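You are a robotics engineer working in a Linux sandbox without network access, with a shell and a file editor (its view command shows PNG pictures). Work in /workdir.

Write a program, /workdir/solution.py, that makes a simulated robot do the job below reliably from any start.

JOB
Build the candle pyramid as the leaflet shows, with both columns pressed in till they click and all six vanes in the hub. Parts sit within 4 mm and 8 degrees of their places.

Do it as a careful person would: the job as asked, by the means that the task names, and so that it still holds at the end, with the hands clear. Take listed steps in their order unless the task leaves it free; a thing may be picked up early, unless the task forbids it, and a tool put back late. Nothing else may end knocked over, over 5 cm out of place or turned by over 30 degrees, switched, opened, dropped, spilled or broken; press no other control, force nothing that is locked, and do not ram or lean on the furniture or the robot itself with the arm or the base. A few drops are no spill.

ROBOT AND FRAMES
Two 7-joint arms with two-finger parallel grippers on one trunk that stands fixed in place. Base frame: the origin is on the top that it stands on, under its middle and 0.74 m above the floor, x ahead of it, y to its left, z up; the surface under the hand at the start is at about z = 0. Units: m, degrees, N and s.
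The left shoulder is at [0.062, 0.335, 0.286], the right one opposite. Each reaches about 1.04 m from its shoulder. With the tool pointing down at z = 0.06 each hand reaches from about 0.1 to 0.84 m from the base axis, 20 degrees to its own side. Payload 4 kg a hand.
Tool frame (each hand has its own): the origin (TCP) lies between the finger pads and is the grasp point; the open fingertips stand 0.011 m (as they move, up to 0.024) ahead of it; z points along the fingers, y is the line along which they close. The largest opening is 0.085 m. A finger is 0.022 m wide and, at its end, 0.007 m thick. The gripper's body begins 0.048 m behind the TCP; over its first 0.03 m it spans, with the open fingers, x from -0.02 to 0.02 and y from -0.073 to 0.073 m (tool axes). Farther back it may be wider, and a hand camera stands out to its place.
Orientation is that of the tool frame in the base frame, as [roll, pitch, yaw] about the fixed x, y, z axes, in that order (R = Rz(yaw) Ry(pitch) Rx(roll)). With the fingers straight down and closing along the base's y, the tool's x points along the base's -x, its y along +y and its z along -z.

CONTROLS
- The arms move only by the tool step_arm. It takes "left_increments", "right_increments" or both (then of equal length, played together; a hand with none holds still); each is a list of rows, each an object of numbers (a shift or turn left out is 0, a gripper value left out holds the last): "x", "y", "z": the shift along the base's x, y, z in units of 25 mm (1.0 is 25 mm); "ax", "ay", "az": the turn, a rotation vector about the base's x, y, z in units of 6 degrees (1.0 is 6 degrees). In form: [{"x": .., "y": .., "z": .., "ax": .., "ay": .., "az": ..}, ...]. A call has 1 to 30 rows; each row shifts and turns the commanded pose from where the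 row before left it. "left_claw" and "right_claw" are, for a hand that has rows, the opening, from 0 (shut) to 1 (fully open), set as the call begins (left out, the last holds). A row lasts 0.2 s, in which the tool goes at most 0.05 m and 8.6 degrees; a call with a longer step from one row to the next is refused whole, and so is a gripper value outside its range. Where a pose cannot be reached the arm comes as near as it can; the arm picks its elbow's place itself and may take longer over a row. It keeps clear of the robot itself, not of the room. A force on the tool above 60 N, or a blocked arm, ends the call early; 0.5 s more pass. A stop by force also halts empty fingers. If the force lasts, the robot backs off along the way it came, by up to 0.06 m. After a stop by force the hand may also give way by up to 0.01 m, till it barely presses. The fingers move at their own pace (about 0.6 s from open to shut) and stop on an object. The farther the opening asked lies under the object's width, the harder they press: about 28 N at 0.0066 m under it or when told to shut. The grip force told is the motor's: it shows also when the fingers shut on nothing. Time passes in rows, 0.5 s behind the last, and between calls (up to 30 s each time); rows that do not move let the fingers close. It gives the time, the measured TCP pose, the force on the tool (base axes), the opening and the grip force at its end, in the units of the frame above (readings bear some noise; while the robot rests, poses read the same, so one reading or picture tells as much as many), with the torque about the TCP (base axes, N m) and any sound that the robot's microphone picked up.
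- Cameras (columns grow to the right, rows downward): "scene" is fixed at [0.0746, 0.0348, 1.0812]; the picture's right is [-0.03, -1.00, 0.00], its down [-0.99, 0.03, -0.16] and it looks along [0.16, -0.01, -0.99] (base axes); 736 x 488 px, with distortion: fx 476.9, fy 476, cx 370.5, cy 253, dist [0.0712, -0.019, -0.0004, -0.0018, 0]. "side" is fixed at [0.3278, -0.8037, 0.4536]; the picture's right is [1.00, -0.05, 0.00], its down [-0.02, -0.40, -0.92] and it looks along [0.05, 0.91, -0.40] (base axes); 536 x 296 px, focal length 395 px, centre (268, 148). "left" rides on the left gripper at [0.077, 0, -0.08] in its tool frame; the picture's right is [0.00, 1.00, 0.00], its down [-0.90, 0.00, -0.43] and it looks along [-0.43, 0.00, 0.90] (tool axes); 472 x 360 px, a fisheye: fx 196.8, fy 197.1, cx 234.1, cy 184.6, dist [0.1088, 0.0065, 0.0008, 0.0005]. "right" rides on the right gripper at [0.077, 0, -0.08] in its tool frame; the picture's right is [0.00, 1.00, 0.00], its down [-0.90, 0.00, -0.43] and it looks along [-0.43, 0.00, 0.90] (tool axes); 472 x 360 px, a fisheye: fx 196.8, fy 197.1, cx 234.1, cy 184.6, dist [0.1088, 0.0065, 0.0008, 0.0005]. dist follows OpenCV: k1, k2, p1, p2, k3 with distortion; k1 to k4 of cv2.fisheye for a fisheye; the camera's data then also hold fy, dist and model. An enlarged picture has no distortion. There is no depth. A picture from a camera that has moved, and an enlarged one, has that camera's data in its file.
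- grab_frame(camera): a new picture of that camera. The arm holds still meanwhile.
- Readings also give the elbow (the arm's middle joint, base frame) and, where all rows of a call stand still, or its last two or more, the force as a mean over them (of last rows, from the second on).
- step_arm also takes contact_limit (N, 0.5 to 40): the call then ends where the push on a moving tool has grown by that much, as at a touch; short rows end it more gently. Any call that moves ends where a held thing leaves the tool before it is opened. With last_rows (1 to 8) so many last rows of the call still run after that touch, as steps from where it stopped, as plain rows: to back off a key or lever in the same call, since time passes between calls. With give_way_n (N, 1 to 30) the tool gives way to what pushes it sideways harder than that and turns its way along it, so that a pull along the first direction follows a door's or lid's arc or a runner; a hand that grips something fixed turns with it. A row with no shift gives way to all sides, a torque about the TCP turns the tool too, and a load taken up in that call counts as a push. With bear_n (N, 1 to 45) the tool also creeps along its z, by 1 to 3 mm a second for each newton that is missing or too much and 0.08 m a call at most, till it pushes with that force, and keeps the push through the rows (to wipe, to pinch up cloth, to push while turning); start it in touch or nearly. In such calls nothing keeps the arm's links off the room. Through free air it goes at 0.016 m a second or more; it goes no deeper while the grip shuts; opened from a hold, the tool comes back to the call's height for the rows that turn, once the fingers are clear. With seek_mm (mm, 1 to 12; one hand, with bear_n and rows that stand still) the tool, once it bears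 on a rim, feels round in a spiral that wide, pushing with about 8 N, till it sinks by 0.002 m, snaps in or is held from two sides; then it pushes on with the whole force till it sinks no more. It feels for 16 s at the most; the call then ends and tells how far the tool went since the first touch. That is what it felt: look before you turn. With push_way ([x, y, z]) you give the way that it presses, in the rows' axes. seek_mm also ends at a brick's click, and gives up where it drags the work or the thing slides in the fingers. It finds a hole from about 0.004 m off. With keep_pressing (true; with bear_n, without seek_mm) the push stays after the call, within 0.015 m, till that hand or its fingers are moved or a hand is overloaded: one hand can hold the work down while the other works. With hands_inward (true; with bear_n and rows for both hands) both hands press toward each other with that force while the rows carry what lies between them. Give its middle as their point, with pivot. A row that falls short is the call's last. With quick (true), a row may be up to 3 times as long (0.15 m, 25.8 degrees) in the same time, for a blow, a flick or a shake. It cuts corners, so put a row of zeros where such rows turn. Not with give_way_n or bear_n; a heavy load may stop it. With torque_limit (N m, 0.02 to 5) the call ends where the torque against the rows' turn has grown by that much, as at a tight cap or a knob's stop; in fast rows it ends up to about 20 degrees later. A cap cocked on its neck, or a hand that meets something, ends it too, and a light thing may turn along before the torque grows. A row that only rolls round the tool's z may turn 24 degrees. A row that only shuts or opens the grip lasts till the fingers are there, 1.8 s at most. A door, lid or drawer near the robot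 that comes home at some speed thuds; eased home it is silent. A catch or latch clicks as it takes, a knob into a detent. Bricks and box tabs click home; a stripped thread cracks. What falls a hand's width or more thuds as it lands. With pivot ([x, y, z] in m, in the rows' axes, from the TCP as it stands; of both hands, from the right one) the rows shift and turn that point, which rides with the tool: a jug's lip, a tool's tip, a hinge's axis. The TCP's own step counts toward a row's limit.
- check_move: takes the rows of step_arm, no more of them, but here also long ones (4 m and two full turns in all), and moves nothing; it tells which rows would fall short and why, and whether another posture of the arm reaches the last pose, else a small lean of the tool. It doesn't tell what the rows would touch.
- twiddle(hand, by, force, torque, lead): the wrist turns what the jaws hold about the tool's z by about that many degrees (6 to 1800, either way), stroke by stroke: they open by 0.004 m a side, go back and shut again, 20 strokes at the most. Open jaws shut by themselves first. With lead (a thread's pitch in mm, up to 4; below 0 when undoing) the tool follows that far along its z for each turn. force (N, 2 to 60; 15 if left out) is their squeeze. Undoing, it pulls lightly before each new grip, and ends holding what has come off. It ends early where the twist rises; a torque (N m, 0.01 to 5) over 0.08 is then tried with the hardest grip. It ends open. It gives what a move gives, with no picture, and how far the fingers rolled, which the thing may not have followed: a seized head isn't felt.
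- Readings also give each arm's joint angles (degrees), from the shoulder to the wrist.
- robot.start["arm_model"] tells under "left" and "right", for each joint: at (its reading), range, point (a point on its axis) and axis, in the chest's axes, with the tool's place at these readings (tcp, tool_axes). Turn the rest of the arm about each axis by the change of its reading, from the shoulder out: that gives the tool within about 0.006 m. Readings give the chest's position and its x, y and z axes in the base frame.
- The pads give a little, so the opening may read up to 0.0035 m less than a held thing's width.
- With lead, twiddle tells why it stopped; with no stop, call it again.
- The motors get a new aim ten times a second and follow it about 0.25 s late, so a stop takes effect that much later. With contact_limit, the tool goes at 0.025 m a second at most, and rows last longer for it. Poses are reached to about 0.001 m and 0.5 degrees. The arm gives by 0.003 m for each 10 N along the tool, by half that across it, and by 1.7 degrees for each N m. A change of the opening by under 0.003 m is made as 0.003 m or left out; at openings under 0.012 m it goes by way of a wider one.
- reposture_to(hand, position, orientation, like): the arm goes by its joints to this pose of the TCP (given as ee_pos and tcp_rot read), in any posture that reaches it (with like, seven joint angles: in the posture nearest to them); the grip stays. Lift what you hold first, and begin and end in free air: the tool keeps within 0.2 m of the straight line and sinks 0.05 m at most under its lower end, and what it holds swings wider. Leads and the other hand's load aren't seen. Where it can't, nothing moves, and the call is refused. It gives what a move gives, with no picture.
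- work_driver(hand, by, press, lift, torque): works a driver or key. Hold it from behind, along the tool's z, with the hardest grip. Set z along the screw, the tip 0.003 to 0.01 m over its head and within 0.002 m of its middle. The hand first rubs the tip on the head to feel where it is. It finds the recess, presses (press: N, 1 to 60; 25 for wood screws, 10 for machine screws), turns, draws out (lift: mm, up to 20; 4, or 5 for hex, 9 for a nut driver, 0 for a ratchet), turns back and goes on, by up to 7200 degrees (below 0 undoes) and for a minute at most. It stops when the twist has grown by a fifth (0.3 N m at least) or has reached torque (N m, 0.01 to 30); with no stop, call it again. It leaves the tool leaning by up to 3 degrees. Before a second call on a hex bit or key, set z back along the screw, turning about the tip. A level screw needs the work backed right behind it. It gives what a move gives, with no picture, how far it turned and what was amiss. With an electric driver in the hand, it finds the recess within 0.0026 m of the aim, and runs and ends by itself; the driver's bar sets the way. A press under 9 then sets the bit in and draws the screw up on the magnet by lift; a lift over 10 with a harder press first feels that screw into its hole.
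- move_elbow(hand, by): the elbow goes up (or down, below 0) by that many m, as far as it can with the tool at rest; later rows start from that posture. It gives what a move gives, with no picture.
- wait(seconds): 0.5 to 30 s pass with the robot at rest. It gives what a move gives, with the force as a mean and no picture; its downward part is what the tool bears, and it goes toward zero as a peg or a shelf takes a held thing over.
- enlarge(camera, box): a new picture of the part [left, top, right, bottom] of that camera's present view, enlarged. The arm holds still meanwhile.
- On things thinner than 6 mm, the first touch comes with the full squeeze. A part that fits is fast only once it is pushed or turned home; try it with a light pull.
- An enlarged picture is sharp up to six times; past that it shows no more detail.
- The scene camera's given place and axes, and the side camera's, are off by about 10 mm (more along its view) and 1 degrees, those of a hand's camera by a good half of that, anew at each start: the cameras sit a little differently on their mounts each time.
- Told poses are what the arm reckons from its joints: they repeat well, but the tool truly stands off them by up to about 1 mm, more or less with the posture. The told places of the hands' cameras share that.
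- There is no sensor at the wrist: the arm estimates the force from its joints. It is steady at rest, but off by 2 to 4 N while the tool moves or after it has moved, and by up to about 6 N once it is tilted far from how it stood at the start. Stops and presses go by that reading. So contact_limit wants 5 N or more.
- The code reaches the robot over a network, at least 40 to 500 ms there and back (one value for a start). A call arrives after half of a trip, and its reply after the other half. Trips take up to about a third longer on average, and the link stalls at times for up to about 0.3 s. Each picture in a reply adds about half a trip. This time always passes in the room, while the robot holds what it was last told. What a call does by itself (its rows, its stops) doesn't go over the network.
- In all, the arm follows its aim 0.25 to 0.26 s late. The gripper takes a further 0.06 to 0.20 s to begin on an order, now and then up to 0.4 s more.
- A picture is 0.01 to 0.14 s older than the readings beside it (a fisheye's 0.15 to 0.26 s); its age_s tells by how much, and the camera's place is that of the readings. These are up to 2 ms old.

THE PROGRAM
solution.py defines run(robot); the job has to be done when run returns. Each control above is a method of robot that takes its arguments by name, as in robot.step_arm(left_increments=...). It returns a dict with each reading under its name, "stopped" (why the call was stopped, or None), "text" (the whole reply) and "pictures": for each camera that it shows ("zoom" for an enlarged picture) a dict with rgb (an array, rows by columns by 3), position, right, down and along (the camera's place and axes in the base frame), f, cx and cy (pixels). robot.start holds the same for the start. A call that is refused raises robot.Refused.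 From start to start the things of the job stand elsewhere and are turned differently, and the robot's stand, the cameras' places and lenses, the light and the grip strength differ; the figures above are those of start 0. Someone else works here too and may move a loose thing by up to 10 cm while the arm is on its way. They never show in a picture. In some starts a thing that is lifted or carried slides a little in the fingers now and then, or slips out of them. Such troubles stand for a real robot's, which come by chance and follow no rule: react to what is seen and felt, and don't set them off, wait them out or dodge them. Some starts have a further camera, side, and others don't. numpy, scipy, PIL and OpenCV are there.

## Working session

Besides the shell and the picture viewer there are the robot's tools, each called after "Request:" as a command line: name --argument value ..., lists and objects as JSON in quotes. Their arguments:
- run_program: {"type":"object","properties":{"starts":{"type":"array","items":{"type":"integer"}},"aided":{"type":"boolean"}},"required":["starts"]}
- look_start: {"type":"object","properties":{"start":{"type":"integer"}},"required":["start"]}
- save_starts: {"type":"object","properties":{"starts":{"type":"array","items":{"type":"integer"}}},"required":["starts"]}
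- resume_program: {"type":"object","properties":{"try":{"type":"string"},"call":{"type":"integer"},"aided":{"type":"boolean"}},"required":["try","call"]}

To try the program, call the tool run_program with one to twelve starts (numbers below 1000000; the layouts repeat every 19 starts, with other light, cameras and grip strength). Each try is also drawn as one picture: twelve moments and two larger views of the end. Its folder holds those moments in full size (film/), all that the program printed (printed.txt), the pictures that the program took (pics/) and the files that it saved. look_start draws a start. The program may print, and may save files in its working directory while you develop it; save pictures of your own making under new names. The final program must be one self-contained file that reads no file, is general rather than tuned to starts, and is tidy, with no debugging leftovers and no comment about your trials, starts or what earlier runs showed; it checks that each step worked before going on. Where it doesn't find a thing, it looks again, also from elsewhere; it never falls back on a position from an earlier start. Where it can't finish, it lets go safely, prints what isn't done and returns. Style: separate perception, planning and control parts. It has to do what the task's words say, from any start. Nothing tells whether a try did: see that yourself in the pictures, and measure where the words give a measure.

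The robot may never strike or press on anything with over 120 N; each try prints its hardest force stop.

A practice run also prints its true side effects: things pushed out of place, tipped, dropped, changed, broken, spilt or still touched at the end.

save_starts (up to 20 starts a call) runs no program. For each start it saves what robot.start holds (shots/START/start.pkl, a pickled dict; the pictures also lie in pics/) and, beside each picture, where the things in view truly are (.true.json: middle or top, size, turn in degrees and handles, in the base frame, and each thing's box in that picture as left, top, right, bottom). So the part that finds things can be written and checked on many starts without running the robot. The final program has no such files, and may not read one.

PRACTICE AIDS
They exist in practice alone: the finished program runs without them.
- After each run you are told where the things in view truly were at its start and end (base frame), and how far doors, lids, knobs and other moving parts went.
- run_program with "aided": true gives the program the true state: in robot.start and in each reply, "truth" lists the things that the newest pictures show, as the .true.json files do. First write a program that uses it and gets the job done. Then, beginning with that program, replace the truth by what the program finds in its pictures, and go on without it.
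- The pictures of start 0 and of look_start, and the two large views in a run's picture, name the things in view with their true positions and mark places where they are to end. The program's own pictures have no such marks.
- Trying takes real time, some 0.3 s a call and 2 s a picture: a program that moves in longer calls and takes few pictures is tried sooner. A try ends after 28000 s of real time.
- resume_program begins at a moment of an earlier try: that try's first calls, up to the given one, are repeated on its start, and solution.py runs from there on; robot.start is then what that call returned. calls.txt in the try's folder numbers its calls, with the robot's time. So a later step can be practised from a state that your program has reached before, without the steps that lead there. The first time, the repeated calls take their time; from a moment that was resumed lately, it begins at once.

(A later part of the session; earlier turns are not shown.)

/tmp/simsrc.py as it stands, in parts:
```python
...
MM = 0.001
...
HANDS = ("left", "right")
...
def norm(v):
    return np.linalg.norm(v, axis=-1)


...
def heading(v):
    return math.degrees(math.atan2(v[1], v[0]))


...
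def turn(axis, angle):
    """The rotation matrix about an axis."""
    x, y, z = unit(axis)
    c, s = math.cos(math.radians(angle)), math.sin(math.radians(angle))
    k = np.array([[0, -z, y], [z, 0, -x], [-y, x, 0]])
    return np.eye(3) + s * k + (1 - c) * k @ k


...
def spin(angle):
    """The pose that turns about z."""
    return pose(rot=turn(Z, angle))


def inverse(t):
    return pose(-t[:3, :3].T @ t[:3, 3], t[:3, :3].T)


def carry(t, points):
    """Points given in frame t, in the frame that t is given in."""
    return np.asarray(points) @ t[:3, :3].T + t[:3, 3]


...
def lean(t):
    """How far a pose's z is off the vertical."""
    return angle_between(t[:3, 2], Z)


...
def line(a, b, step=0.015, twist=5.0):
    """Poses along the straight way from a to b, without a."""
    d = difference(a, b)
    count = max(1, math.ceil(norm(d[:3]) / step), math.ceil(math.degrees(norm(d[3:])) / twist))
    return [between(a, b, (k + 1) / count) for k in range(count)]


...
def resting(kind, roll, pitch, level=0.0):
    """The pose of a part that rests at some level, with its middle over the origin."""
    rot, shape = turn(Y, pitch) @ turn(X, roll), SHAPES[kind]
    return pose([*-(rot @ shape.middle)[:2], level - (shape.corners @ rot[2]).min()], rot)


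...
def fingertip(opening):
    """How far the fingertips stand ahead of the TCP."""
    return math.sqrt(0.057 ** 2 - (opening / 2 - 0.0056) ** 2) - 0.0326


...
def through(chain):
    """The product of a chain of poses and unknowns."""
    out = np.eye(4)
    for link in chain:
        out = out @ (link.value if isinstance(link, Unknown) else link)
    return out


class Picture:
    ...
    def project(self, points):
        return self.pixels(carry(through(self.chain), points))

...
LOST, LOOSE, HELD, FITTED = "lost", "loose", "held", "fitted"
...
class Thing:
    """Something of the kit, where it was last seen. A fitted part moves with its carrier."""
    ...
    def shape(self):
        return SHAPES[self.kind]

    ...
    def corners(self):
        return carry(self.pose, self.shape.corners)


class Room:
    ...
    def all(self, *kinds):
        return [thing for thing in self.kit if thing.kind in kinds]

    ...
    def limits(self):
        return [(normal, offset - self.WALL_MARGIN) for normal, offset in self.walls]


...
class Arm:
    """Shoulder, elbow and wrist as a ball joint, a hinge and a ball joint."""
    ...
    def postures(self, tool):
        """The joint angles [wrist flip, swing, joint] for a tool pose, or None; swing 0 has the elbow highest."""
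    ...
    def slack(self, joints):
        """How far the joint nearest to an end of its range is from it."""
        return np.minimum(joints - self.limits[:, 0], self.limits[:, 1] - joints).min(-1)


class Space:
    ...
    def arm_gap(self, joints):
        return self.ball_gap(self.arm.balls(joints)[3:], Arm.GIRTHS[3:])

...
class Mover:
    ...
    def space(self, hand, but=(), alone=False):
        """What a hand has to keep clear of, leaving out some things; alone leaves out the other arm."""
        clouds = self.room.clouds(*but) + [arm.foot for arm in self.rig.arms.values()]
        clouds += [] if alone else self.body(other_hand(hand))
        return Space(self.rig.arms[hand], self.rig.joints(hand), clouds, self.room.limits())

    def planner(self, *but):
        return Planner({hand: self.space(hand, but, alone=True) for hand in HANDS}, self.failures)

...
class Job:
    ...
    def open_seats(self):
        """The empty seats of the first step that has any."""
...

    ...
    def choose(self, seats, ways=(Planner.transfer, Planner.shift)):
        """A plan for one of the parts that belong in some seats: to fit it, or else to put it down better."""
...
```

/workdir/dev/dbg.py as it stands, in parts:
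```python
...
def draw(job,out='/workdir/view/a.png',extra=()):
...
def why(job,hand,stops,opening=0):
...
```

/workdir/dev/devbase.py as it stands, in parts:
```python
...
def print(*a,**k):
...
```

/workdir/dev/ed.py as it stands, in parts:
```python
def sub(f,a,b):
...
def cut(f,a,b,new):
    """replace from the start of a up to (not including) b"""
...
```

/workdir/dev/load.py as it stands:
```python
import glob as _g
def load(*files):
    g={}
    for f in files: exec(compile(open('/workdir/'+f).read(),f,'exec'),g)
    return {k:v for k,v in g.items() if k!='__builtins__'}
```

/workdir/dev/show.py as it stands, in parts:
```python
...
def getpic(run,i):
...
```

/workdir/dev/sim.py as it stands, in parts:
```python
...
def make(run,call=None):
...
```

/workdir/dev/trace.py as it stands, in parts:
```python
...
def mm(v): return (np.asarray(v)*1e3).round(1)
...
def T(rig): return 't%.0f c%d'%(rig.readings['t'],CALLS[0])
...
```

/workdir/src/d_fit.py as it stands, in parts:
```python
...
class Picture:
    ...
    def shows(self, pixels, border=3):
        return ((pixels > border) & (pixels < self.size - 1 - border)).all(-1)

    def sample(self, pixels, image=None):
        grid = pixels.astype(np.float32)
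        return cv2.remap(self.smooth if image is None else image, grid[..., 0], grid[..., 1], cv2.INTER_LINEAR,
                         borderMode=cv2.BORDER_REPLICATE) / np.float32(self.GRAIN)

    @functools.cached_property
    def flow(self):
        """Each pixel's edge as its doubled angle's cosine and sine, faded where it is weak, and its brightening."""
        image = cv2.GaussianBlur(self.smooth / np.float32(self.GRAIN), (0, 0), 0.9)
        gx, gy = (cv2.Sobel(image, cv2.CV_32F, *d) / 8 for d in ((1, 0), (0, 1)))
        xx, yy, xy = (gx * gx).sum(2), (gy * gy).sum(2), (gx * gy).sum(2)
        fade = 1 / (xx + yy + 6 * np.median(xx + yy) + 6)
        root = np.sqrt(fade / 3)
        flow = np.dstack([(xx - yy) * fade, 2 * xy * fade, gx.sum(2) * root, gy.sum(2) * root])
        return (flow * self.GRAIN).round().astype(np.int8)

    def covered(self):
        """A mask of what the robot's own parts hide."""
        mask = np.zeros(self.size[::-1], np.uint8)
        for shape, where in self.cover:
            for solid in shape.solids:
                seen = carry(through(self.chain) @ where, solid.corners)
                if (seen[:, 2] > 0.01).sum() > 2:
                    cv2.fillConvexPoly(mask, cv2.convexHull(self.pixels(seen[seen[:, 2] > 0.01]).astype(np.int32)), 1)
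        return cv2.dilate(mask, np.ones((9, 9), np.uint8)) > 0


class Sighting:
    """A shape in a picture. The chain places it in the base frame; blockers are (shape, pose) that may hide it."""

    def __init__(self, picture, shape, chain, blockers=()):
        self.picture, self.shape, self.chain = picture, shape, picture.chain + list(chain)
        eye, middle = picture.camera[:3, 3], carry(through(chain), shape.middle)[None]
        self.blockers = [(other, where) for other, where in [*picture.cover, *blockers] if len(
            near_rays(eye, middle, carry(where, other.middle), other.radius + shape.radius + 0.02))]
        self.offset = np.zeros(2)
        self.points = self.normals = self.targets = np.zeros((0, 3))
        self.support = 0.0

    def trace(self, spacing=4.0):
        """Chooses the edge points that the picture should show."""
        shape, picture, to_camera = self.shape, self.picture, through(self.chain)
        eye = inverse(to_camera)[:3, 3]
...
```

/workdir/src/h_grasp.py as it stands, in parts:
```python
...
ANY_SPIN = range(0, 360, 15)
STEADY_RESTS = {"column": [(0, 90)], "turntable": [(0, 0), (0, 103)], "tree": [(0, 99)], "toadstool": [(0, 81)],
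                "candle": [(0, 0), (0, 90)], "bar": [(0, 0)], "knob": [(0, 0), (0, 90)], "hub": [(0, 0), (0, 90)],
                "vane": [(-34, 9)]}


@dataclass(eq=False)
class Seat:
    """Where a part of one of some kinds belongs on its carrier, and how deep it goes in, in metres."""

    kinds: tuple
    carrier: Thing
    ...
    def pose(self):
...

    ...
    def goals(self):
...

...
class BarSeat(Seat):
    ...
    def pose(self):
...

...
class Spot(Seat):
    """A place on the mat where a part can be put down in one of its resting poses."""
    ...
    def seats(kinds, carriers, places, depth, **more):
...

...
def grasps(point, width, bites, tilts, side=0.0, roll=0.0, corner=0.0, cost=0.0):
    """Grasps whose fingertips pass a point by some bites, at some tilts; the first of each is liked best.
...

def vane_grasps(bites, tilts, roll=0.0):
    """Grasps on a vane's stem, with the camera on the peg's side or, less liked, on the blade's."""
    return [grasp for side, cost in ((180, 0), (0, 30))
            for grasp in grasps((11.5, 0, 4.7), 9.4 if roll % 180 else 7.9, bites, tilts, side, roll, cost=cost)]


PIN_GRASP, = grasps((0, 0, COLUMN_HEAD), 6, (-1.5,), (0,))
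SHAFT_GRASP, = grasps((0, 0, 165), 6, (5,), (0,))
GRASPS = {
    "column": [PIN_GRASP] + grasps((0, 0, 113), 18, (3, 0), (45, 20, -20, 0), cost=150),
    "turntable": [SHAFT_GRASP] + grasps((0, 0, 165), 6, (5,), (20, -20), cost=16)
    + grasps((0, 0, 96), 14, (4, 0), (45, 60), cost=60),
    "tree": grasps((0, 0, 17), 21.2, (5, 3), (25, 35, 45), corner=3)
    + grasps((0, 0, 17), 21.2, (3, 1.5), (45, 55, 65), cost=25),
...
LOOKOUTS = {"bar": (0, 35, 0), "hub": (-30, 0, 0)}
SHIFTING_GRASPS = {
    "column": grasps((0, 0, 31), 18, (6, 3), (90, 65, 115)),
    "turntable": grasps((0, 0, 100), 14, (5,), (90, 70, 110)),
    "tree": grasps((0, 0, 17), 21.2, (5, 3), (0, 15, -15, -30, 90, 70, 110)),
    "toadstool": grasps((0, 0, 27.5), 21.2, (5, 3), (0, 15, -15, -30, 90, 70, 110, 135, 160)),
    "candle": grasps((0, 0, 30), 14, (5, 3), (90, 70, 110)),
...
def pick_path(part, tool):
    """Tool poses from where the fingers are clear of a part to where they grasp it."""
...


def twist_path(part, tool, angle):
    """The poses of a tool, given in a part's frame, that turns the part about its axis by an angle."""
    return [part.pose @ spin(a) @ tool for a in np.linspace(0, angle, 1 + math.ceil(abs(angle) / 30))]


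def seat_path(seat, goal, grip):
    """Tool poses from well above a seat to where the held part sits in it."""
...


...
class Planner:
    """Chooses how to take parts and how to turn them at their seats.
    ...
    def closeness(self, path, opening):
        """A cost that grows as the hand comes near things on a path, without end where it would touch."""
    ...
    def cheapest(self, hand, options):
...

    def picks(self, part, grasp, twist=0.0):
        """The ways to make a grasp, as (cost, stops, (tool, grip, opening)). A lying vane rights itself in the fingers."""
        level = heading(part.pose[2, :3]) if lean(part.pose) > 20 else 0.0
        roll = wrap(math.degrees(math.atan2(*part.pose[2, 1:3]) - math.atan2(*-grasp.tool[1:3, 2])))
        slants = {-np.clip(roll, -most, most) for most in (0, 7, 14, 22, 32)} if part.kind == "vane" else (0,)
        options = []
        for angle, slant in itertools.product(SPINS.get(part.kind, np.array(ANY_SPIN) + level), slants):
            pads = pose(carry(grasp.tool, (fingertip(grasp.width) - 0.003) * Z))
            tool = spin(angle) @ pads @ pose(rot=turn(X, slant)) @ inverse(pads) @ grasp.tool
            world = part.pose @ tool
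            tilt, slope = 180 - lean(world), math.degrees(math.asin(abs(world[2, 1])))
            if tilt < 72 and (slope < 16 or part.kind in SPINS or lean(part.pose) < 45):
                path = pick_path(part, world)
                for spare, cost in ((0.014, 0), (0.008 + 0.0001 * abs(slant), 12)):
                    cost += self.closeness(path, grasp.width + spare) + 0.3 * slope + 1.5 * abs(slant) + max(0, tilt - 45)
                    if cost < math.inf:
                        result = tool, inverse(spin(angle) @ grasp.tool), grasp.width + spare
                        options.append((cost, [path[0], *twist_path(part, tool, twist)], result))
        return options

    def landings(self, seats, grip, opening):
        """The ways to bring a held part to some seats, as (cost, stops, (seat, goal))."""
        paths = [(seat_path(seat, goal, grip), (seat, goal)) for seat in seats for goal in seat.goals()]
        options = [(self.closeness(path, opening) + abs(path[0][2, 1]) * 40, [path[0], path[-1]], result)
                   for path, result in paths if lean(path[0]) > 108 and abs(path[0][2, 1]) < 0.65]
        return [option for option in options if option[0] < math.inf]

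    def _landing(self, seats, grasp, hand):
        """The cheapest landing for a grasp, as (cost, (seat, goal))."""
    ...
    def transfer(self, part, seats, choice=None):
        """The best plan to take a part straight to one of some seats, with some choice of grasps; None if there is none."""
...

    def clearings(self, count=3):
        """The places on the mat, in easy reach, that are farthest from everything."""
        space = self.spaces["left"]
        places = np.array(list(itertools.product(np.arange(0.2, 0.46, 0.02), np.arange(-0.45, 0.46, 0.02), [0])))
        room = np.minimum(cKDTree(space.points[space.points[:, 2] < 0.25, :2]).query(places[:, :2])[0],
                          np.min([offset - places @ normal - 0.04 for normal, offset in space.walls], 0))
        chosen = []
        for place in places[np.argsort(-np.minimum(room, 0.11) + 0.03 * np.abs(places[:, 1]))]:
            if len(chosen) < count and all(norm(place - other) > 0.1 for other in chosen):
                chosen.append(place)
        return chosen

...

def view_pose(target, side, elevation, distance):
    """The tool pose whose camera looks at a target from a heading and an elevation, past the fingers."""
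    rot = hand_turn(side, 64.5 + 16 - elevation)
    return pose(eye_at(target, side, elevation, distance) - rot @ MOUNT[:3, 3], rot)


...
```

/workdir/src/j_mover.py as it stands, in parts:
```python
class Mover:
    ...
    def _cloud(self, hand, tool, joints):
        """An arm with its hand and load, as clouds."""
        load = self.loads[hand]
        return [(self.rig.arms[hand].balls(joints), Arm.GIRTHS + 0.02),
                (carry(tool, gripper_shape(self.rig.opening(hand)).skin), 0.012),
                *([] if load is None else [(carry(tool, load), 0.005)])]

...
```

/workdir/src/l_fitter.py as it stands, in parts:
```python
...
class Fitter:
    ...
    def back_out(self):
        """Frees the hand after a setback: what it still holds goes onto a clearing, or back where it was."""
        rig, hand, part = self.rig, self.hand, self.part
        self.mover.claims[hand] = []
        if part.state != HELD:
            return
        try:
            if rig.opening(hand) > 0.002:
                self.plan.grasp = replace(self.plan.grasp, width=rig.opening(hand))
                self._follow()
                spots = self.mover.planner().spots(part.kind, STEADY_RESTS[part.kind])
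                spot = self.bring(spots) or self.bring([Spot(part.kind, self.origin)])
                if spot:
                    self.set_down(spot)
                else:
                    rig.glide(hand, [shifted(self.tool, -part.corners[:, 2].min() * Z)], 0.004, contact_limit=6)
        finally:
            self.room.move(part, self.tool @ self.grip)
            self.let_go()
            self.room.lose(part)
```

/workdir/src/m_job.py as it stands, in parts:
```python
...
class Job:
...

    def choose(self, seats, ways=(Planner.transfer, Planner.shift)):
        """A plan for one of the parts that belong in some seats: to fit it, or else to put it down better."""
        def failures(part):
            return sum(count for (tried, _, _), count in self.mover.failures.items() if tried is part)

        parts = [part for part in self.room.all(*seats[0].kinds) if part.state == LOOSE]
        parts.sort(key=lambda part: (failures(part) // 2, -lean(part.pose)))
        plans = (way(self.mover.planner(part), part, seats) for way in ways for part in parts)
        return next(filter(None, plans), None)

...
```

```bash
cd /workdir/dev && cat > d6.py <<'E'
from sim import *
def top(job,focus,R=.17,S=1300):
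    n=int(2*R*S); im=np.full((n,n,3),255,np.uint8); c=focus.middle
    P=lambda p:(int(n/2-(p[1]-c[1])*S),int(n/2-(p[0]-c[0])*S))
    sp=job.mover.space('left',(focus,),True)
    for p,r in sorted(zip(sp.points,sp.radii),key=lambda e:e[0][2]):
        z=min(p[2]/.25,1); col=(int(230-230*z),int(230-150*z),int(230))
        cv2.circle(im,P(p),int(r*S) if r>.02 else 1,col,1 if r>.02 else -1)
    for nrm,off in sp.walls:
        t=np.cross(nrm,Z); cv2.line(im,P(nrm*off-2*t),P(nrm*off+2*t),(0,0,0),1)
    for p in carry(focus.pose,focus.shape.skin): cv2.circle(im,P(p),0,(255,0,0),-1)
    return im
def opts(job,v,seats):
    P=job.mover.planner(v)
    print(v.kind,mm(v.middle),Rotation.from_matrix(v.pose[:3,:3]).as_euler('xyz',degrees=True),mm(v.corners[:,2].min()),'seat',[(mm(s.pose[:3,3]),round(heading(s.pose[:3,0]))) for s in seats])
    for i,g in enumerate(GRASPS[v.kind]+SHIFTING_GRASPS[v.kind]):
        pk=P.picks(v,g)
        if pk: print('  ',i,g in GRASPS[v.kind],'%.0f w%.1f'%(g.cost,g.width*1e3),len(pk),'%.0f'%min(p[0] for p in pk),['%.0f'%P.cheapest(h,pk)[0] for h in HANDS],['%.0f'%P._landing(seats,g,h)[0] for h in HANDS] if g in GRASPS[v.kind] else '')
if __name__=='__main__':
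    ims=[]
    for r,c in ((19,128),(20,800),(22,1041),(23,772),(24,844),(25,307)):
        job=make(f'017_start{r}',c); seats=job.open_seats(); print('==',r)
        for v in [t for t in job.room.all(*seats[0].kinds) if t.state==LOOSE][:1]:
            opts(job,v,seats); ims.append(top(job,v))
    cv2.imwrite('/workdir/view/a.png',np.vstack([np.hstack(ims[:3]),np.hstack(ims[3:6])]))
E
python3 d6.py
```

```text
== 19
column [ 529.7 -156.9    9.2] [ 89.913  87.915 163.436] 0.0 seat [(array([330.7,  65.6,  15.7]), 91)]
== 20
vane [166.5 331.4   7.3] [-36.797   8.616  32.122] 0.0 seat [(array([272.3,  70.2, 200.7]), 40)]
   22 False 36 w7.9 4 84 ['inf', 'inf'] 
   27 False 46 w7.9 4 81 ['inf', 'inf'] 
   29 False 50 w7.9 6 65 ['inf', 'inf'] 
   34 False 60 w7.9 6 60 ['inf', 'inf'] 
   38 False 0 w9.4 4 90 ['inf', '216'] 
   40 False 20 w9.4 2 98 ['136', 'inf'] 
   43 False 10 w9.4 4 77 ['inf', '203'] 
   45 False 30 w9.4 2 87 ['125', 'inf'] 
   48 False 30 w9.4 4 90 ['inf', '221'] 
   49 False 50 w9.4 2 98 ['141', 'inf'] 
   53 False 40 w9.4 4 77 ['inf', '208'] 
   54 False 60 w9.4 2 87 ['130', 'inf'] 
== 22
vane [181.7 334.2   7.1] [-36.542   8.798  36.016] 0.0 seat [(array([352.9,  15.2, 200.5]), -35)]
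   10 True 38 w7.9 4 65 ['inf', 'inf'] ['56', '54']
   13 True 44 w7.9 4 64 ['inf', 'inf'] ['48', '47']
   16 True 48 w7.9 4 63 ['inf', 'inf'] ['44', '42']
   20 False 20 w7.9 2 79 ['inf', 'inf'] 
   25 False 30 w7.9 2 78 ['inf', 'inf'] 
   29 False 50 w7.9 4 66 ['inf', 'inf'] 
   34 False 60 w7.9 4 64 ['inf', 'inf'] 
   38 False 0 w9.4 4 78 ['inf', '195'] 
   40 False 20 w9.4 2 101 ['125', 'inf'] 
   43 False 10 w9.4 5 74 ['inf', '180'] 
   44 False 30 w9.4 1 91 ['inf', '132'] 
   45 False 30 w9.4 2 89 ['113', 'inf'] 
   48 False 30 w9.4 4 78 ['inf', '169'] 
   49 False 50 w9.4 2 101 ['134', 'inf'] 
   53 False 40 w9.4 5 74 ['inf', '153'] 
   54 False 60 w9.4 2 89 ['122', 'inf'] 
   55 False 60 w9.4 1 91 ['inf', '144'] 
== 23
vane [504.1 320.7  11.2] [ -85.873   -8.615 -145.28 ] 0.0 seat [(array([320.9,  15.6, 200.3]), 95), (array([338.8,  -9.9, 200.4]), -25)]
   40 False 20 w9.4 1 77 ['83', '201'] 
   45 False 30 w9.4 4 33 ['40', '183'] 
   47 False 46 w9.4 2 48 ['82', '125'] 
   49 False 50 w9.4 1 77 ['96', '202'] 
   54 False 60 w9.4 4 33 ['53', '185'] 
   56 False 76 w9.4 2 48 ['80', '123'] 
== 24
vane [172.  362.4   7.4] [-37.596   8.341 155.076] 0.0 seat [(array([306.5, 220.3, 200.6]), 46)]
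   38 False 0 w9.4 4 76 ['inf', 'inf'] 
   39 False 20 w9.4 2 86 ['120', 'inf'] 
   40 False 20 w9.4 2 117 ['inf', 'inf'] 
   43 False 10 w9.4 4 72 ['inf', 'inf'] 
   44 False 30 w9.4 4 79 ['113', 'inf'] 
   45 False 30 w9.4 2 105 ['inf', 'inf'] 
   48 False 30 w9.4 4 76 ['inf', 'inf'] 
   49 False 50 w9.4 2 117 ['inf', 'inf'] 
   50 False 50 w9.4 2 81 ['133', 'inf'] 
   53 False 40 w9.4 4 72 ['inf', 'inf'] 
   54 False 60 w9.4 2 105 ['inf', 'inf'] 
   55 False 60 w9.4 4 76 ['127', 'inf'] 
== 25
tree [ 314.9 -493.9    9.3] [-165.967   81.651  129.434] 0.0 seat [(array([283. , -77.2,  25.4]), 62)]
   25 False 98 w21.2 2 52 ['inf', 'inf'] 
```

View /workdir/view/a.png

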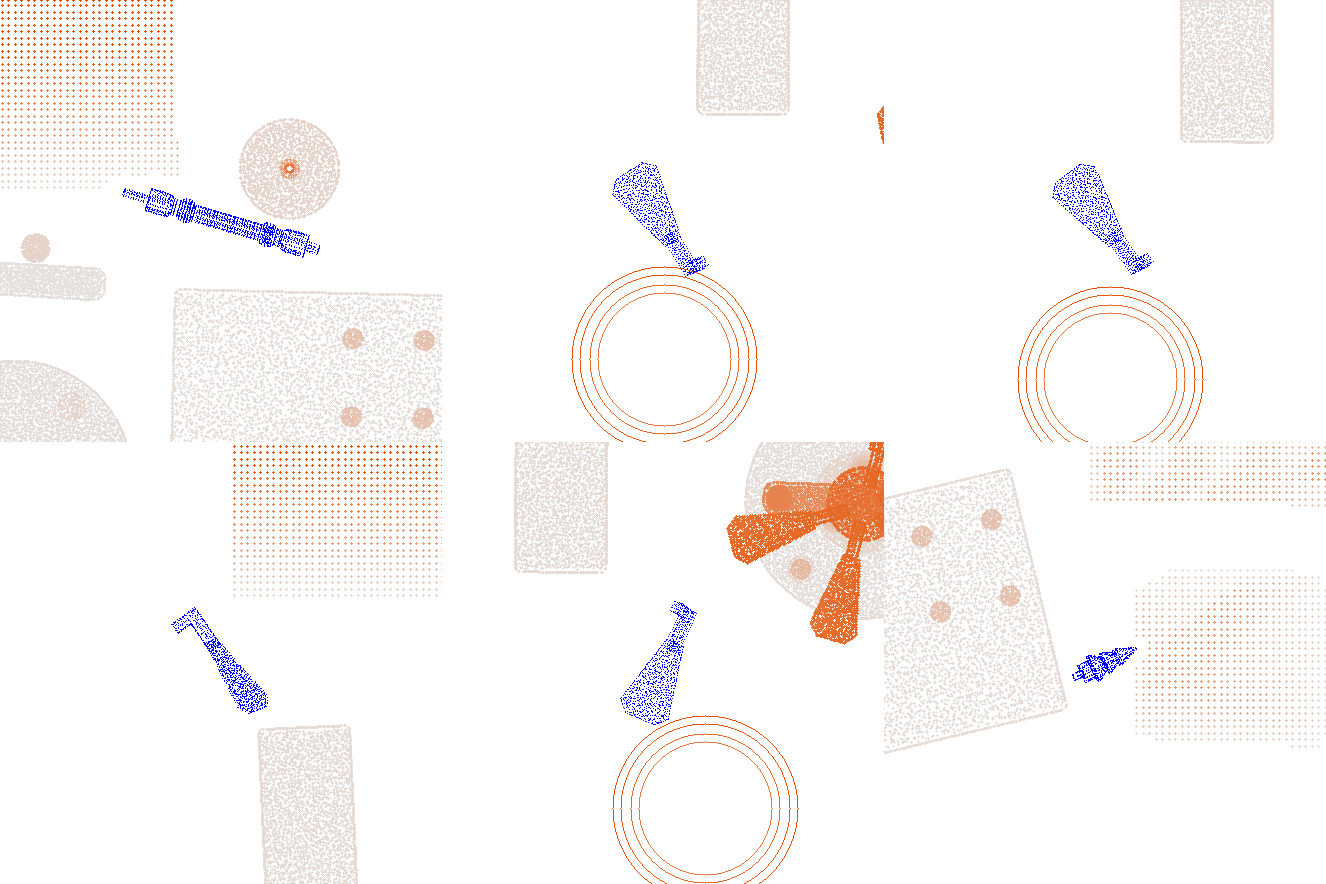

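```bash
cd /workdir/dev && cat > d7.py <<'E'
from d6 import *; exec(open('dbg.py').read())
job=make('017_start23',772); seats=job.open_seats(); plan=job.choose(seats); v=plan.part
opts(job,v,seats)
path=pick_path(v,v.pose@plan.tool); print(plan.hand,plan.cost,mm(path[0][:3,3]),'tilt',180-lean(path[0]),'z',path[0][:3,2],'x',path[0][:3,0])
why(job,plan.hand,[path[0],path[-1]],plan.opening); draw(job,extra=[path[0]])
a=job.rig.arms['right']; print(a.limits.T,a.upper,a.fore,a.hand)
job=make('017_start25',307); v=[t for t in job.room.all('tree') if t.state==LOOSE][0]; P=job.mover.planner(v)
g=(GRASPS['tree']+SHIFTING_GRASPS['tree'])[25]
for c,stops,r in P.picks(v,g):
    print(c,mm(stops[0][:3,3]),stops[0][:3,2],stops[0][:3,0]); sp=P.spaces['right']; q=sp.arm.postures(stops[-1]); print(q[:,::3].round(),sp.arm.slack(q).round(),[round(sp.arm_gap(x),3) for x in q[0]])
E
python3 d7.py
```

```text
vane [ 61.5 185.7   7.9] [-35.022   7.888  31.51 ] 0.0 seat [(array([320.9,  15.6, 200.3]), 95), (array([338.8,  -9.9, 200.4]), -25)]
   0 True 0 w7.9 2 92 ['inf', 'inf'] ['65', '61']
   1 True 8 w7.9 6 59 ['inf', '140'] ['inf', 'inf']
   3 True 6 w7.9 2 95 ['inf', 'inf'] ['56', '52']
   4 True 14 w7.9 6 58 ['inf', '140'] ['72', '68']
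   6 True 10 w7.9 2 99 ['inf', 'inf'] ['50', '46']
   7 True 18 w7.9 6 56 ['inf', '140'] ['61', '57']
   18 False 0 w7.9 2 91 ['inf', 'inf'] 
   19 False 20 w7.9 9 52 ['inf', '128'] 
   21 False 36 w7.9 7 62 ['100', '119'] 
   23 False 10 w7.9 2 97 ['inf', 'inf'] 
   24 False 30 w7.9 10 45 ['inf', '126'] 
   26 False 46 w7.9 9 57 ['91', '117'] 
   30 False 50 w7.9 8 55 ['inf', '133'] 
   32 False 66 w7.9 7 62 ['108', '116'] 
   35 False 60 w7.9 8 50 ['inf', '132'] 
   37 False 76 w7.9 9 57 ['99', '114'] 
   38 False 0 w9.4 4 78 ['131', '110'] 
   40 False 20 w9.4 2 100 ['inf', '175'] 
   43 False 10 w9.4 4 74 ['116', '101'] 
   45 False 30 w9.4 2 89 ['inf', '163'] 
   48 False 30 w9.4 4 78 ['121', '105'] 
   49 False 50 w9.4 2 100 ['inf', '163'] 
   53 False 40 w9.4 5 74 ['106', '92'] 
   54 False 60 w9.4 2 89 ['inf', '151'] 
right 213.98866131190633 [ 30.5 173.7  82.8] tilt 3.656529395396717 z [ 0.059 -0.025 -0.998] x [-0.847 -0.53  -0.037]
joints [-30.  24. -15.  67.   6.  90.  52.] arm gap 50.0 hand gap 30.0 stops [np.float64(19.8), np.float64(3.4)] posture (None, inf)
[[-175. -126. -175.    2. -175. -117. -175.]
 [ 175.  126.  175.  145.  175.  117.  175.]] 0.42077285318235735 0.3143862679801456 0.30949998824644964
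51.66675829573365 [ 305.  -472.9   75.4] [ 0.088 -0.187 -0.979] [-0.417  0.885 -0.206]
[[[  26.   68.   85.  145.  -91.   62. -125.]
  [  18.   46.   60.  145.  -96.   32. -122.]
  [  -9.   32.   19.  145. -154.    5.  -67.]
  [ -49.   35.  -35.  145.   97.   28.   39.]
  [ -68.   53.  -70.  145.   91.   58.   43.]]

 [[  26.   68.   85.  145.   89.  -62.   55.]
  [  18.   46.   60.  145.   84.  -32.   58.]
  [  -9.   32.   19.  145.   26.   -5.  113.]
  [ -49.   35.  -35.  145.  -83.  -28. -141.]
  [ -68.   53.  -70.  145.  -89.  -58. -137.]]] [[0. 0. 0. 0. 0. 0. 0. 0. 0. 0. 0. 0. 0. 0. 0.]
 [0. 0. 0. 0. 0. 0. 0. 0. 0. 0. 0. 0. 0. 0. 0.]] [0.05, 0.05, 0.05, 0.05, 0.05, 0.05, 0.05, 0.05, 0.05, 0.05, 0.05, 0.05, 0.05, 0.05, 0.05]
57.74312305951579 [ 305.  -472.9   75.4] [ 0.088 -0.187 -0.979] [-0.417  0.885 -0.206]
[[[  26.   68.   85.  145.  -91.   62. -125.]
  [  18.   46.   60.  145.  -96.   32. -122.]
  [  -9.   32.   19.  145. -154.    5.  -67.]
  [ -49.   35.  -35.  145.   97.   28.   39.]
  [ -68.   53.  -70.  145.   91.   58.   43.]]

 [[  26.   68.   85.  145.   89.  -62.   55.]
  [  18.   46.   60.  145.   84.  -32.   58.]
  [  -9.   32.   19.  145.   26.   -5.  113.]
  [ -49.   35.  -35.  145.  -83.  -28. -141.]
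  [ -68.   53.  -70.  145.  -89.  -58. -137.]]] [[0. 0. 0. 0. 0. 0. 0. 0. 0. 0. 0. 0. 0. 0. 0.]
 [0. 0. 0. 0. 0. 0. 0. 0. 0. 0. 0. 0. 0. 0. 0.]] [0.05, 0.05, 0.05, 0.05, 0.05, 0.05, 0.05, 0.05, 0.05, 0.05, 0.05, 0.05, 0.05, 0.05, 0.05]
```

View /workdir/view/a.png

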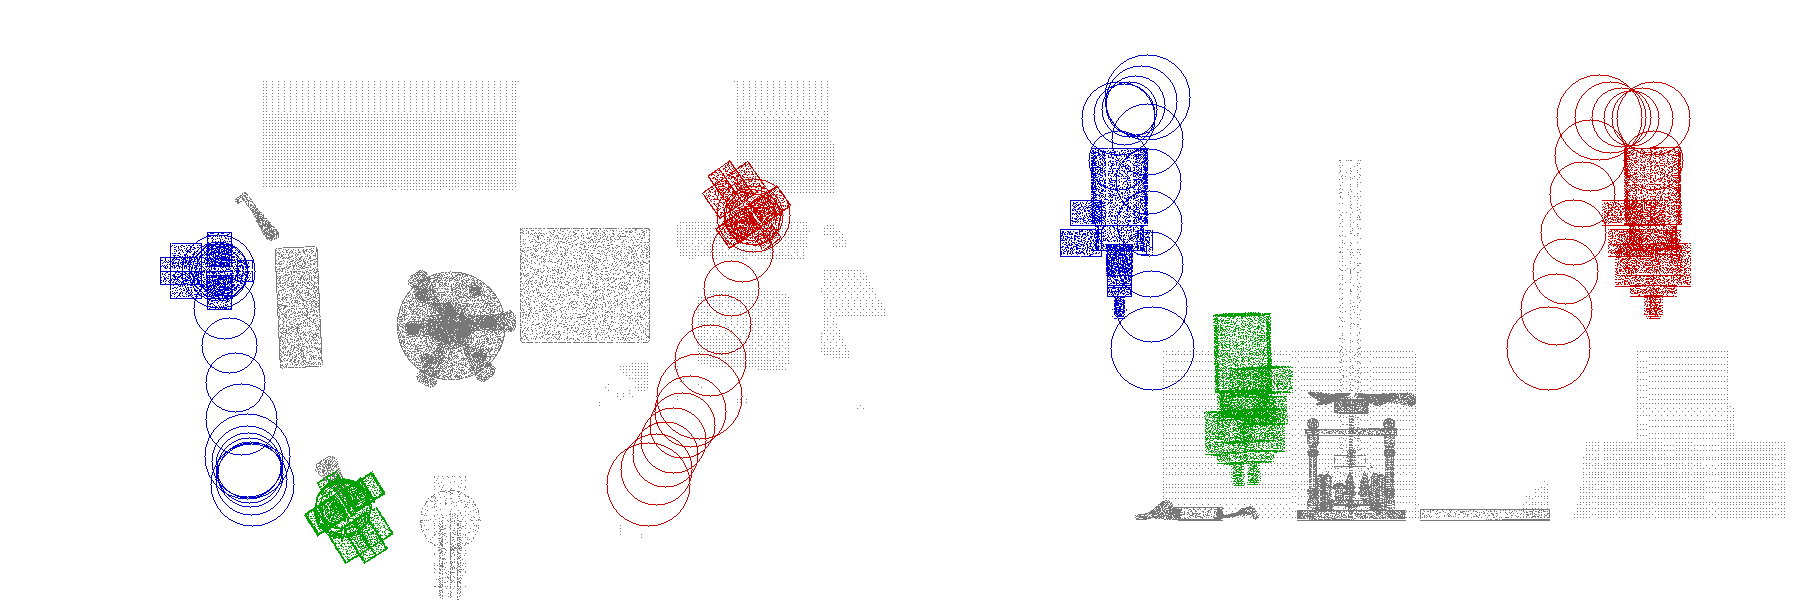

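```bash
cd /workdir && ls runs/017_start25/pics | sed -n '1,6p;200,204p'; ls runs/017_start25/pics | wc -l; cat dev/show.py | head -30; grep -n "SURVEY\|INSPECT" runs/017_start25/dev.txt | head -5
```

```text
000_left.json
000_left.png
000_right.json
000_right.png
000_scene.json
000_scene.png
333_zoom.png
334_zoom.json
334_zoom.png
335_zoom.json
335_zoom.png
652
"""show.py RUN i j k ...: logged pictures with the fitted shapes drawn in"""
from lg import *
def getpic(run,i):
    p=pickle.load(open(glob.glob(f'/workdir/runs/{run}*/lg/{i}.pkl')[0],'rb')); p['rgb']=cv2.imdecode(p['rgb'],1); return topic(p)
def drawn(P,scale=1.3,shown=None):
    p=P.rec; shown=shown or p.get('shown',[]); al=[(SHAPES[k],T) for k,T in shown+p.get('others',[])]
    ss=[Sighting(P,SHAPES[k],[T],[b for b in al if b[1] is not T]) for k,T in shown]
    if ss: fit(ss,[P.wobble],0,(3,2.5))
    im=overlay(P,ss,scale); cv2.putText(im,' '.join('%s %.2f(%d)'%(s.shape.name[:3],s.support,len(s.points)) for s in ss),(4,16),0,.5,(0,255,255),1); return im
if __name__=='__main__':
    ims=[drawn(getpic(sys.argv[1],i)) for i in sys.argv[2:]]; mont(ims,min(3,len(ims)),'/workdir/view/a.png')
2:SURVEY t84 c43 lost [] ba91 ho39 ra47 tu94 hu97 ba98 co81 co81 va94 va90 va90 va90 va90 va90 ca97 ca96 ca93 ca91 tr87 tr75 to84 kn95 kn85 cpu 41
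45:SURVEY t277 c127 lost [] ba91 ho39 ra47 tu90 hu97 ba98 co80 co84 va94 va90 va90 va90 va90 va90 ca97 ca96 ca93 ca91 tr87 tr75 to84 kn95 kn85 cpu 54
69:SURVEY t378 c172 lost [] ba91 ho39 ra47 tu95 hu97 ba98 co80 co84 va94 va90 va90 va90 va90 va90 ca97 ca96 ca93 ca91 tr87 tr75 to88 kn95 kn85 cpu 66
112:SURVEY t656 c307 lost [] ba91 ho39 ra47 tu94 hu97 ba98 co80 co84 va94 va90 va90 va90 va90 va90 ca97 ca96 ca93 ca91 tr87 tr86 to61 kn95 kn85 cpu 102
114:SURVEY t717 c339 lost [] ba91 ho39 ra47 tu94 hu97 ba98 co80 co84 va94 va90 va90 va90 va90 va90 ca97 ca96 ca93 ca91 tr87 tr86 to61 kn95 kn85 cpu 116
```

View /workdir/runs/017_start25/film/11_1217s.png

```text
The path /workdir/runs/017_start25/film/11_1217s.png does not exist. Please provide a valid path.
```

```bash
cd /workdir/dev && cat lg.py | head -30; cat > d8.py <<'E'
"""d8.py RUN x y z [first]: crops of logged pictures that show a point"""
from show import *
run=sys.argv[1]; pt=np.array([float(v) for v in sys.argv[2:5]]); first=int(sys.argv[5]) if len(sys.argv)>5 else 0; R=float(sys.argv[6]) if len(sys.argv)>6 else .09
ims=[]
for i in range(first,first+200):
    try: P=getpic(run,i)
    except IndexError: break
    c=carry(through(P.chain),pt)
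    if c[2]<=0: continue
    u=P.project(pt); r=int(R*P.focal/c[2]); im=P.rec['rgb']
    if 30<u[0]<im.shape[1]-30 and 30<u[1]<im.shape[0]-30:
        im=cv2.resize(cv2.getRectSubPix(im[...,::-1].copy(),(2*r,2*r),(float(u[0]),float(u[1]))),(360,360)); cv2.putText(im,str(i),(4,16),0,.5,(0,255,255),1); ims.append(im)
    if len(ims)==4: break
cv2.imwrite('/workdir/view/a.png',np.hstack(ims))
E
python3 d8.py 017_start25 .315 -.494 .01
```

```text
import pickle,sys,glob
from load import load
globals().update(load(*sorted(f[9:] for f in glob.glob('/workdir/src/*.py')),'dev/tools.py'))
def getlog(run):
    D=pickle.load(open(f'/workdir/runs/{run}/log.pkl','rb'))
    for p in D[0]: p['rgb']=cv2.imdecode(p['rgb'],1)
    return D
ARMS={}
def topic(p,lens=None,shift=.25,twist=.04):
    if not ARMS:
        st=pickle.load(open('/workdir/shots/0/start.pkl','rb')); ARMS.update({h:Arm(st['arm_model'][h],np.array(st['chest position'])) for h in HANDS})
    class R:
        arms=ARMS; tool=lambda s,h:p['T'][h]; joints=lambda s,h:p['q'][h]; opening=lambda s,h:p['opening'][h]
    P=Picture(p,[Unknown(np.eye(4),shift,twist),p['lens'] if lens is None else lens,inverse(p['T'][p['hand']])],p['hand'],Rig.cover(R(),p['hand'])); P.rec=p; P.rgb=p['rgb']; return P
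import json
RUNS={2:'010_start2',**{k:f'011_start{k}' for k in (5,6,8,10,11,16,18)}}
NAMES={'base':'base','knob':'knob','turntable':'turntable','toadstool':'toadstool','tree':'tree','candle':'candle','bar':'bar','hub':'hub','wooden vane':'vane'}
def truth(k):
    out=[]
    for f in glob.glob(f'/workdir/shots/{k%19}/pics/*.true.json'):
        for t in json.load(open(f))['things']:
            kind=[v for n,v in NAMES.items() if n in t['name']][0]
            if not any(norm(np.array(t['centre'])-o[1])<.002 for o in out): out.append((kind,np.array(t['centre']),t['yaw'],t['tilt']))
    return out
```

View /workdir/view/a.png

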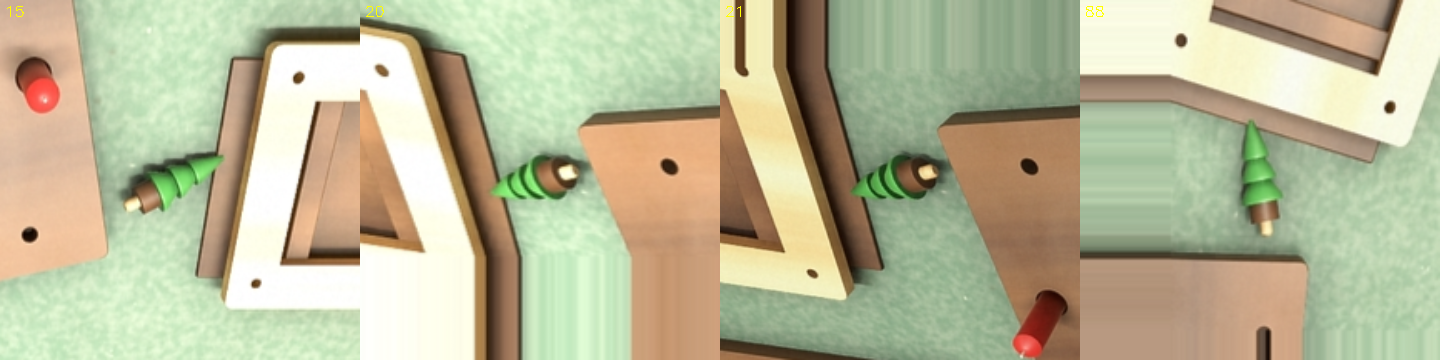

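```bash
cd /workdir/dev && cat ed.py && cat > e6.py <<'E'
from ed import *
f='h_grasp'
cut(f,'STEADY_RESTS = {"column"','\n\n\n@dataclass(eq=False)\nclass Seat','''STEADY_RESTS = {"column": [(0, 90)], "turntable": [(0, 0), (0, 103)], "tree": [(0, 99)], "toadstool": [(0, 81)],
                "candle": [(0, 0), (0, 90)], "bar": [(0, 0)], "knob": [(0, 0), (0, 65)], "hub": [(0, 0), (0, 90)],
                "vane": [(-34, 9)]}
AWKWARD_RESTS = {"toadstool": [(0, 180)], "bar": [(90, 0)], "knob": [(0, 180)], "hub": [(0, 180)],
                 "vane": [(-86, -9), (150, 0)]}
SETTLING = {("tree", (0, 99)): [(0, 70)], ("toadstool", (0, 81)): [(0, 105)], ("bar", (0, 0)): [(48, 0), (-48, 0)],
            ("knob", (0, 0)): [(0, 22)], ("hub", (0, 0)): [(0, 20), (0, 40)],
            ("vane", (-34, 9)): [(-50, 3), (0, 9), (48, 0)], ("vane", (-86, -9)): [(-120, -9)]}''')
cut(f,'def vane_grasps','\n\n\nPIN_GRASP','''def vane_grasps(bites, tilts, roll=0.0):
    """Grasps on a vane's stem, with the camera on the peg's side or, less liked, on the blade's."""
    along, width = (19, 9.4) if roll % 180 else (11.5, 7.9)
    return [grasp for side, cost in ((180, 0), (0, 30))
            for grasp in grasps((along, 0, 4.7), width, bites, tilts, side, roll, cost=cost)]


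def askew(choice):
    """Some grasps and, less liked, the same with the hand turned a little about its fingers."""
    return [replace(grasp, tool=grasp.tool @ spin(angle), cost=grasp.cost + 2 * abs(angle))
            for grasp in choice for angle in (0, 25, -25)]''')
cut(f,'SHIFTING_GRASPS = {','\n\n\n@dataclass(eq=False)\nclass Plan','''ACROSS = (90, 70, 110, 50, 130)
SHIFTING_GRASPS = {
    "column": askew([grasp for height, width, cost in ((64, 12.8, 0), (96, 18, 10), (31, 18, 10), (119, 18, 30), (8, 18, 30))
                     for grasp in grasps((0, 0, height), width, (4,), ACROSS, cost=cost)]),
    "turntable": askew([grasp for height, width in ((100, 14), (62, 6), (140, 6))
                        for grasp in grasps((0, 0, height), width, (4,), (*ACROSS, 30), cost=abs(height - 80))]),
    "tree": askew(grasps((0, 0, 17), 21.2, (5, 2), (*ACROSS, 0, 15, 150))),
    "toadstool": askew(grasps((0, 0, 27.5), 21.2, (5, 2), (*ACROSS, 0, 15, 150, 180))),
    "candle": askew([grasp for height in (30, 48, 12) for grasp in grasps((0, 0, height), 14, (3,), ACROSS)]),
    "bar": [grasp for roll, width in ((0, 24), (90, 10), (-90, 10)) for x in (0, -35, 35, -62, 62)
            for grasp in grasps((x, 0, 5), width, (3.2, 0), (0, 20, -20), roll=roll, cost=abs(x))],
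    "knob": grasps((0, 0, 7.6), 18.8, (3.5, 2), (90, 65, 110, 130, 155, 180), corner=3),
    "hub": grasps((0, 0, 11), 55.6, (6, 0), (90, 65, 112, 135, 155, 180)),
    "vane": [grasp for roll in (0, 90, -90, 180) for grasp in vane_grasps((3.5, 1.5), (0, 25, -25, 45, -45), roll)]}''')
sub(f,'''def twist_path(''','''def span(part, tool, width):
    """How wide apart the fingers have to pass a part to reach a tool pose in its frame."""
    seen = carry(inverse(tool), part.shape.skin)
    passed = seen[(np.abs(seen[:, 0]) < 0.011) & (seen[:, 2] < fingertip(width))]
    return 2 * np.abs(passed[:, 1]).max(initial=width / 2)


def twist_path(''')
sub(f,'''                path = pick_path(part, world)
                for spare, cost in ((0.014, 0), (0.008 + 0.0001 * abs(slant), 12)):
                    cost += self.closeness(path, grasp.width + spare) + 0.3 * slope + 1.5 * abs(slant) + max(0, tilt - 45)
                    if cost < math.inf:
                        result = tool, inverse(spin(angle) @ grasp.tool), grasp.width + spare
''','''                path, width = pick_path(part, world), span(part, tool, grasp.width)
                for opening, cost in ((width + 0.014, 0), (width + 0.008, 12)):
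                    cost += self.closeness(path, opening) + 0.3 * slope + 1.5 * abs(slant) + max(0, tilt - 45)
                    if cost < math.inf:
                        result = tool, inverse(spin(angle) @ grasp.tool), opening
''')
cut(f,'        paths = [(seat_path(seat, goal, grip)','        return [option for option','''        paths = [(seat_path(seat, goal, grip), (seat, goal)) for seat in seats for goal in seat.goals()
                 for _, slope, down in [goal[2, :3] @ grip[:3, :3].T] if down < -0.3 and abs(slope) < 0.72]
        options = [(self.closeness(path, opening) + abs(path[0][2, 1]) * 40, [path[0], path[-1]], result)
                   for path, result in paths]
''')
cut(f,'    def clearings(','\n\n\ndef view_pose','''    @functools.cached_property
    def sites(self):
        """Poses on the mat, turned every way, at the places in easy reach that are farthest from everything."""
        space = self.spaces["left"]
        places = np.array(list(itertools.product(np.arange(0.16, 0.55, 0.02), np.arange(-0.5, 0.51, 0.02), [MM])))
        room = np.minimum(cKDTree(space.points[space.points[:, 2] < 0.25, :2]).query(places[:, :2])[0],
                          np.min([offset - places @ normal - 0.04 for normal, offset in space.walls], 0))
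        ease = np.minimum(room, 0.11) - 0.03 * np.abs(places[:, 1]) - 0.08 * np.abs(places[:, 0] - 0.36)
        chosen = []
        for place in places[np.argsort(-ease)]:
            if len(chosen) < 4 and all(norm(place - other) > 0.13 for other in chosen):
                chosen.append(place)
        return [pose(place, turn(Z, yaw)) for place in chosen for yaw in range(0, 360, 45)]

    def spots(self, kind, rest, sites):
        """The spots from which a part comes to some rest at some sites."""
        return [Spot(kind, site @ resting(kind, *way)) for site in sites for way in [rest, *SETTLING.get((kind, rest), ())]]

    def _by_way_of(self, part, seats, rests, onward):
        """A plan to put a part down in one of some rests, at a site from which there is a plan to go on with."""
        kind = part.kind
        for rest in rests:
            if (kind, rest) not in self.known:
                plans = [(onward(Thing(kind, site @ resting(kind, *rest)), seats), site) for site in self.sites]
                best = sorted(((plan.cost, site) for plan, site in plans if plan), key=lambda entry: entry[0])[:12]
                self.known[kind, rest] = self.spots(kind, rest, [site for _, site in best])
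            if plan := self.transfer(part, self.known[kind, rest], GRASPS[kind] + SHIFTING_GRASPS[kind]):
                return plan
        return None

    def shift(self, part, seats):
        """A plan to put a part down where and how it can be taken to one of some seats; None if there is none."""
        return self._by_way_of(part, seats, STEADY_RESTS[part.kind], self.transfer)

    def rescue(self, part, seats):
        """A plan to get a part out to where there is room to turn it over; None if there is none."""
        return self._by_way_of(part, seats, AWKWARD_RESTS.get(part.kind, ()), self.shift)''')
sub('l_fitter','''spots = self.mover.planner().spots(part.kind, STEADY_RESTS[part.kind])''','''planner = self.mover.planner()
                spots = [spot for rest in STEADY_RESTS[part.kind] for spot in planner.spots(part.kind, rest, planner.sites)]''')
sub('m_job','ways=(Planner.transfer, Planner.shift)','ways=(Planner.transfer, Planner.shift, Planner.rescue)')
sub('m_job','''        plans = (way(self.mover.planner(part), part, seats) for way in ways for part in parts)
''','''        planners = {part: self.mover.planner(part) for part in parts}
        plans = (way(planners[part], part, seats) for way in ways for part in parts)
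''')
sub('j_mover','Arm.GIRTHS + 0.02),','Arm.GIRTHS + np.minimum(0.007 * np.arange(len(Arm.GIRTHS)), 0.02)),')
E
python3 e6.py && cat > d9.py <<'E'
from d6 import *
for r,c in ((19,128),(20,800),(22,1041),(23,772),(24,844),(25,307)):
    job=make(f'017_start{r}',c); seats=job.open_seats(); t=time.process_time(); p=job.choose(seats)
    if not p: print(r,None,'%.0f s'%(time.process_time()-t)); continue
    W=p.part.pose@p.tool; e=lambda T:Rotation.from_matrix(T[:3,:3]).as_euler('xyz',degrees=True).round()
    print(r,p.part.kind,p.hand,type(p.seat).__name__,'%.0f/%.0f'%(p.grasp.cost,p.cost),'open',mm(p.opening),'tilt %.0f'%(180-lean(W)),'to',mm(p.seat.pose[:3,3]),e(p.seat.pose),'%.0f s'%(time.process_time()-t))
E
python3 d9.py
```

```text
def sub(f,a,b):
    f='/workdir/'+f; s=open(f).read(); assert s.count(a)==1,(f,s.count(a),a); open(f,'w').write(s.replace(a,b))
def cut(f,a,b,new):
    """replace from the start of a up to (not including) b"""
    f='/workdir/'+f; s=open(f).read(); i=s.index(a); j=s.index(b,i) if b else len(s); open(f,'w').write(s[:i]+new+s[j:])Traceback (most recent call last):
  File "/workdir/dev/e6.py", line 3, in <module>
    cut(f,'STEADY_RESTS = {"column"','\n\n\n@dataclass(eq=False)\nclass Seat','''STEADY_RESTS = {"column": [(0, 90)], "turntable": [(0, 0), (0, 103)], "tree": [(0, 99)], "toadstool": [(0, 81)],
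    ~~~^^^^^^^^^^^^^^^^^^^^^^^^^^^^^^^^^^^^^^^^^^^^^^^^^^^^^^^^^^^^^^^^^^^^^^^^^^^^^^^^^^^^^^^^^^^^^^^^^^^^^^^^^^^^^^^^^^^^^^^^^^^^^^^^^^^^^^^^^^^^^^^^^^^^^^^^^^^^^^^^^^^^^^^^^^^^^^^^^^^^^^^^^^
                    "candle": [(0, 0), (0, 90)], "bar": [(0, 0)], "knob": [(0, 0), (0, 65)], "hub": [(0, 0), (0, 90)],
                    ^^^^^^^^^^^^^^^^^^^^^^^^^^^^^^^^^^^^^^^^^^^^^^^^^^^^^^^^^^^^^^^^^^^^^^^^^^^^^^^^^^^^^^^^^^^^^^^^^^
    ...<4 lines>...
                ("knob", (0, 0)): [(0, 22)], ("hub", (0, 0)): [(0, 20), (0, 40)],
                ^^^^^^^^^^^^^^^^^^^^^^^^^^^^^^^^^^^^^^^^^^^^^^^^^^^^^^^^^^^^^^^^^
                ("vane", (-34, 9)): [(-50, 3), (0, 9), (48, 0)], ("vane", (-86, -9)): [(-120, -9)]}''')
                ^^^^^^^^^^^^^^^^^^^^^^^^^^^^^^^^^^^^^^^^^^^^^^^^^^^^^^^^^^^^^^^^^^^^^^^^^^^^^^^^^^^^^^^
  File "/workdir/dev/ed.py", line 5, in cut
    f='/workdir/'+f; s=open(f).read(); i=s.index(a); j=s.index(b,i) if b else len(s); open(f,'w').write(s[:i]+new+s[j:])
                       ~~~~^^^
FileNotFoundError: [Errno 2] No such file or directory: '/workdir/h_grasp'
python3.13: can't open file '/workdir/dev/d9.py': [Errno 2] No such file or directory
```

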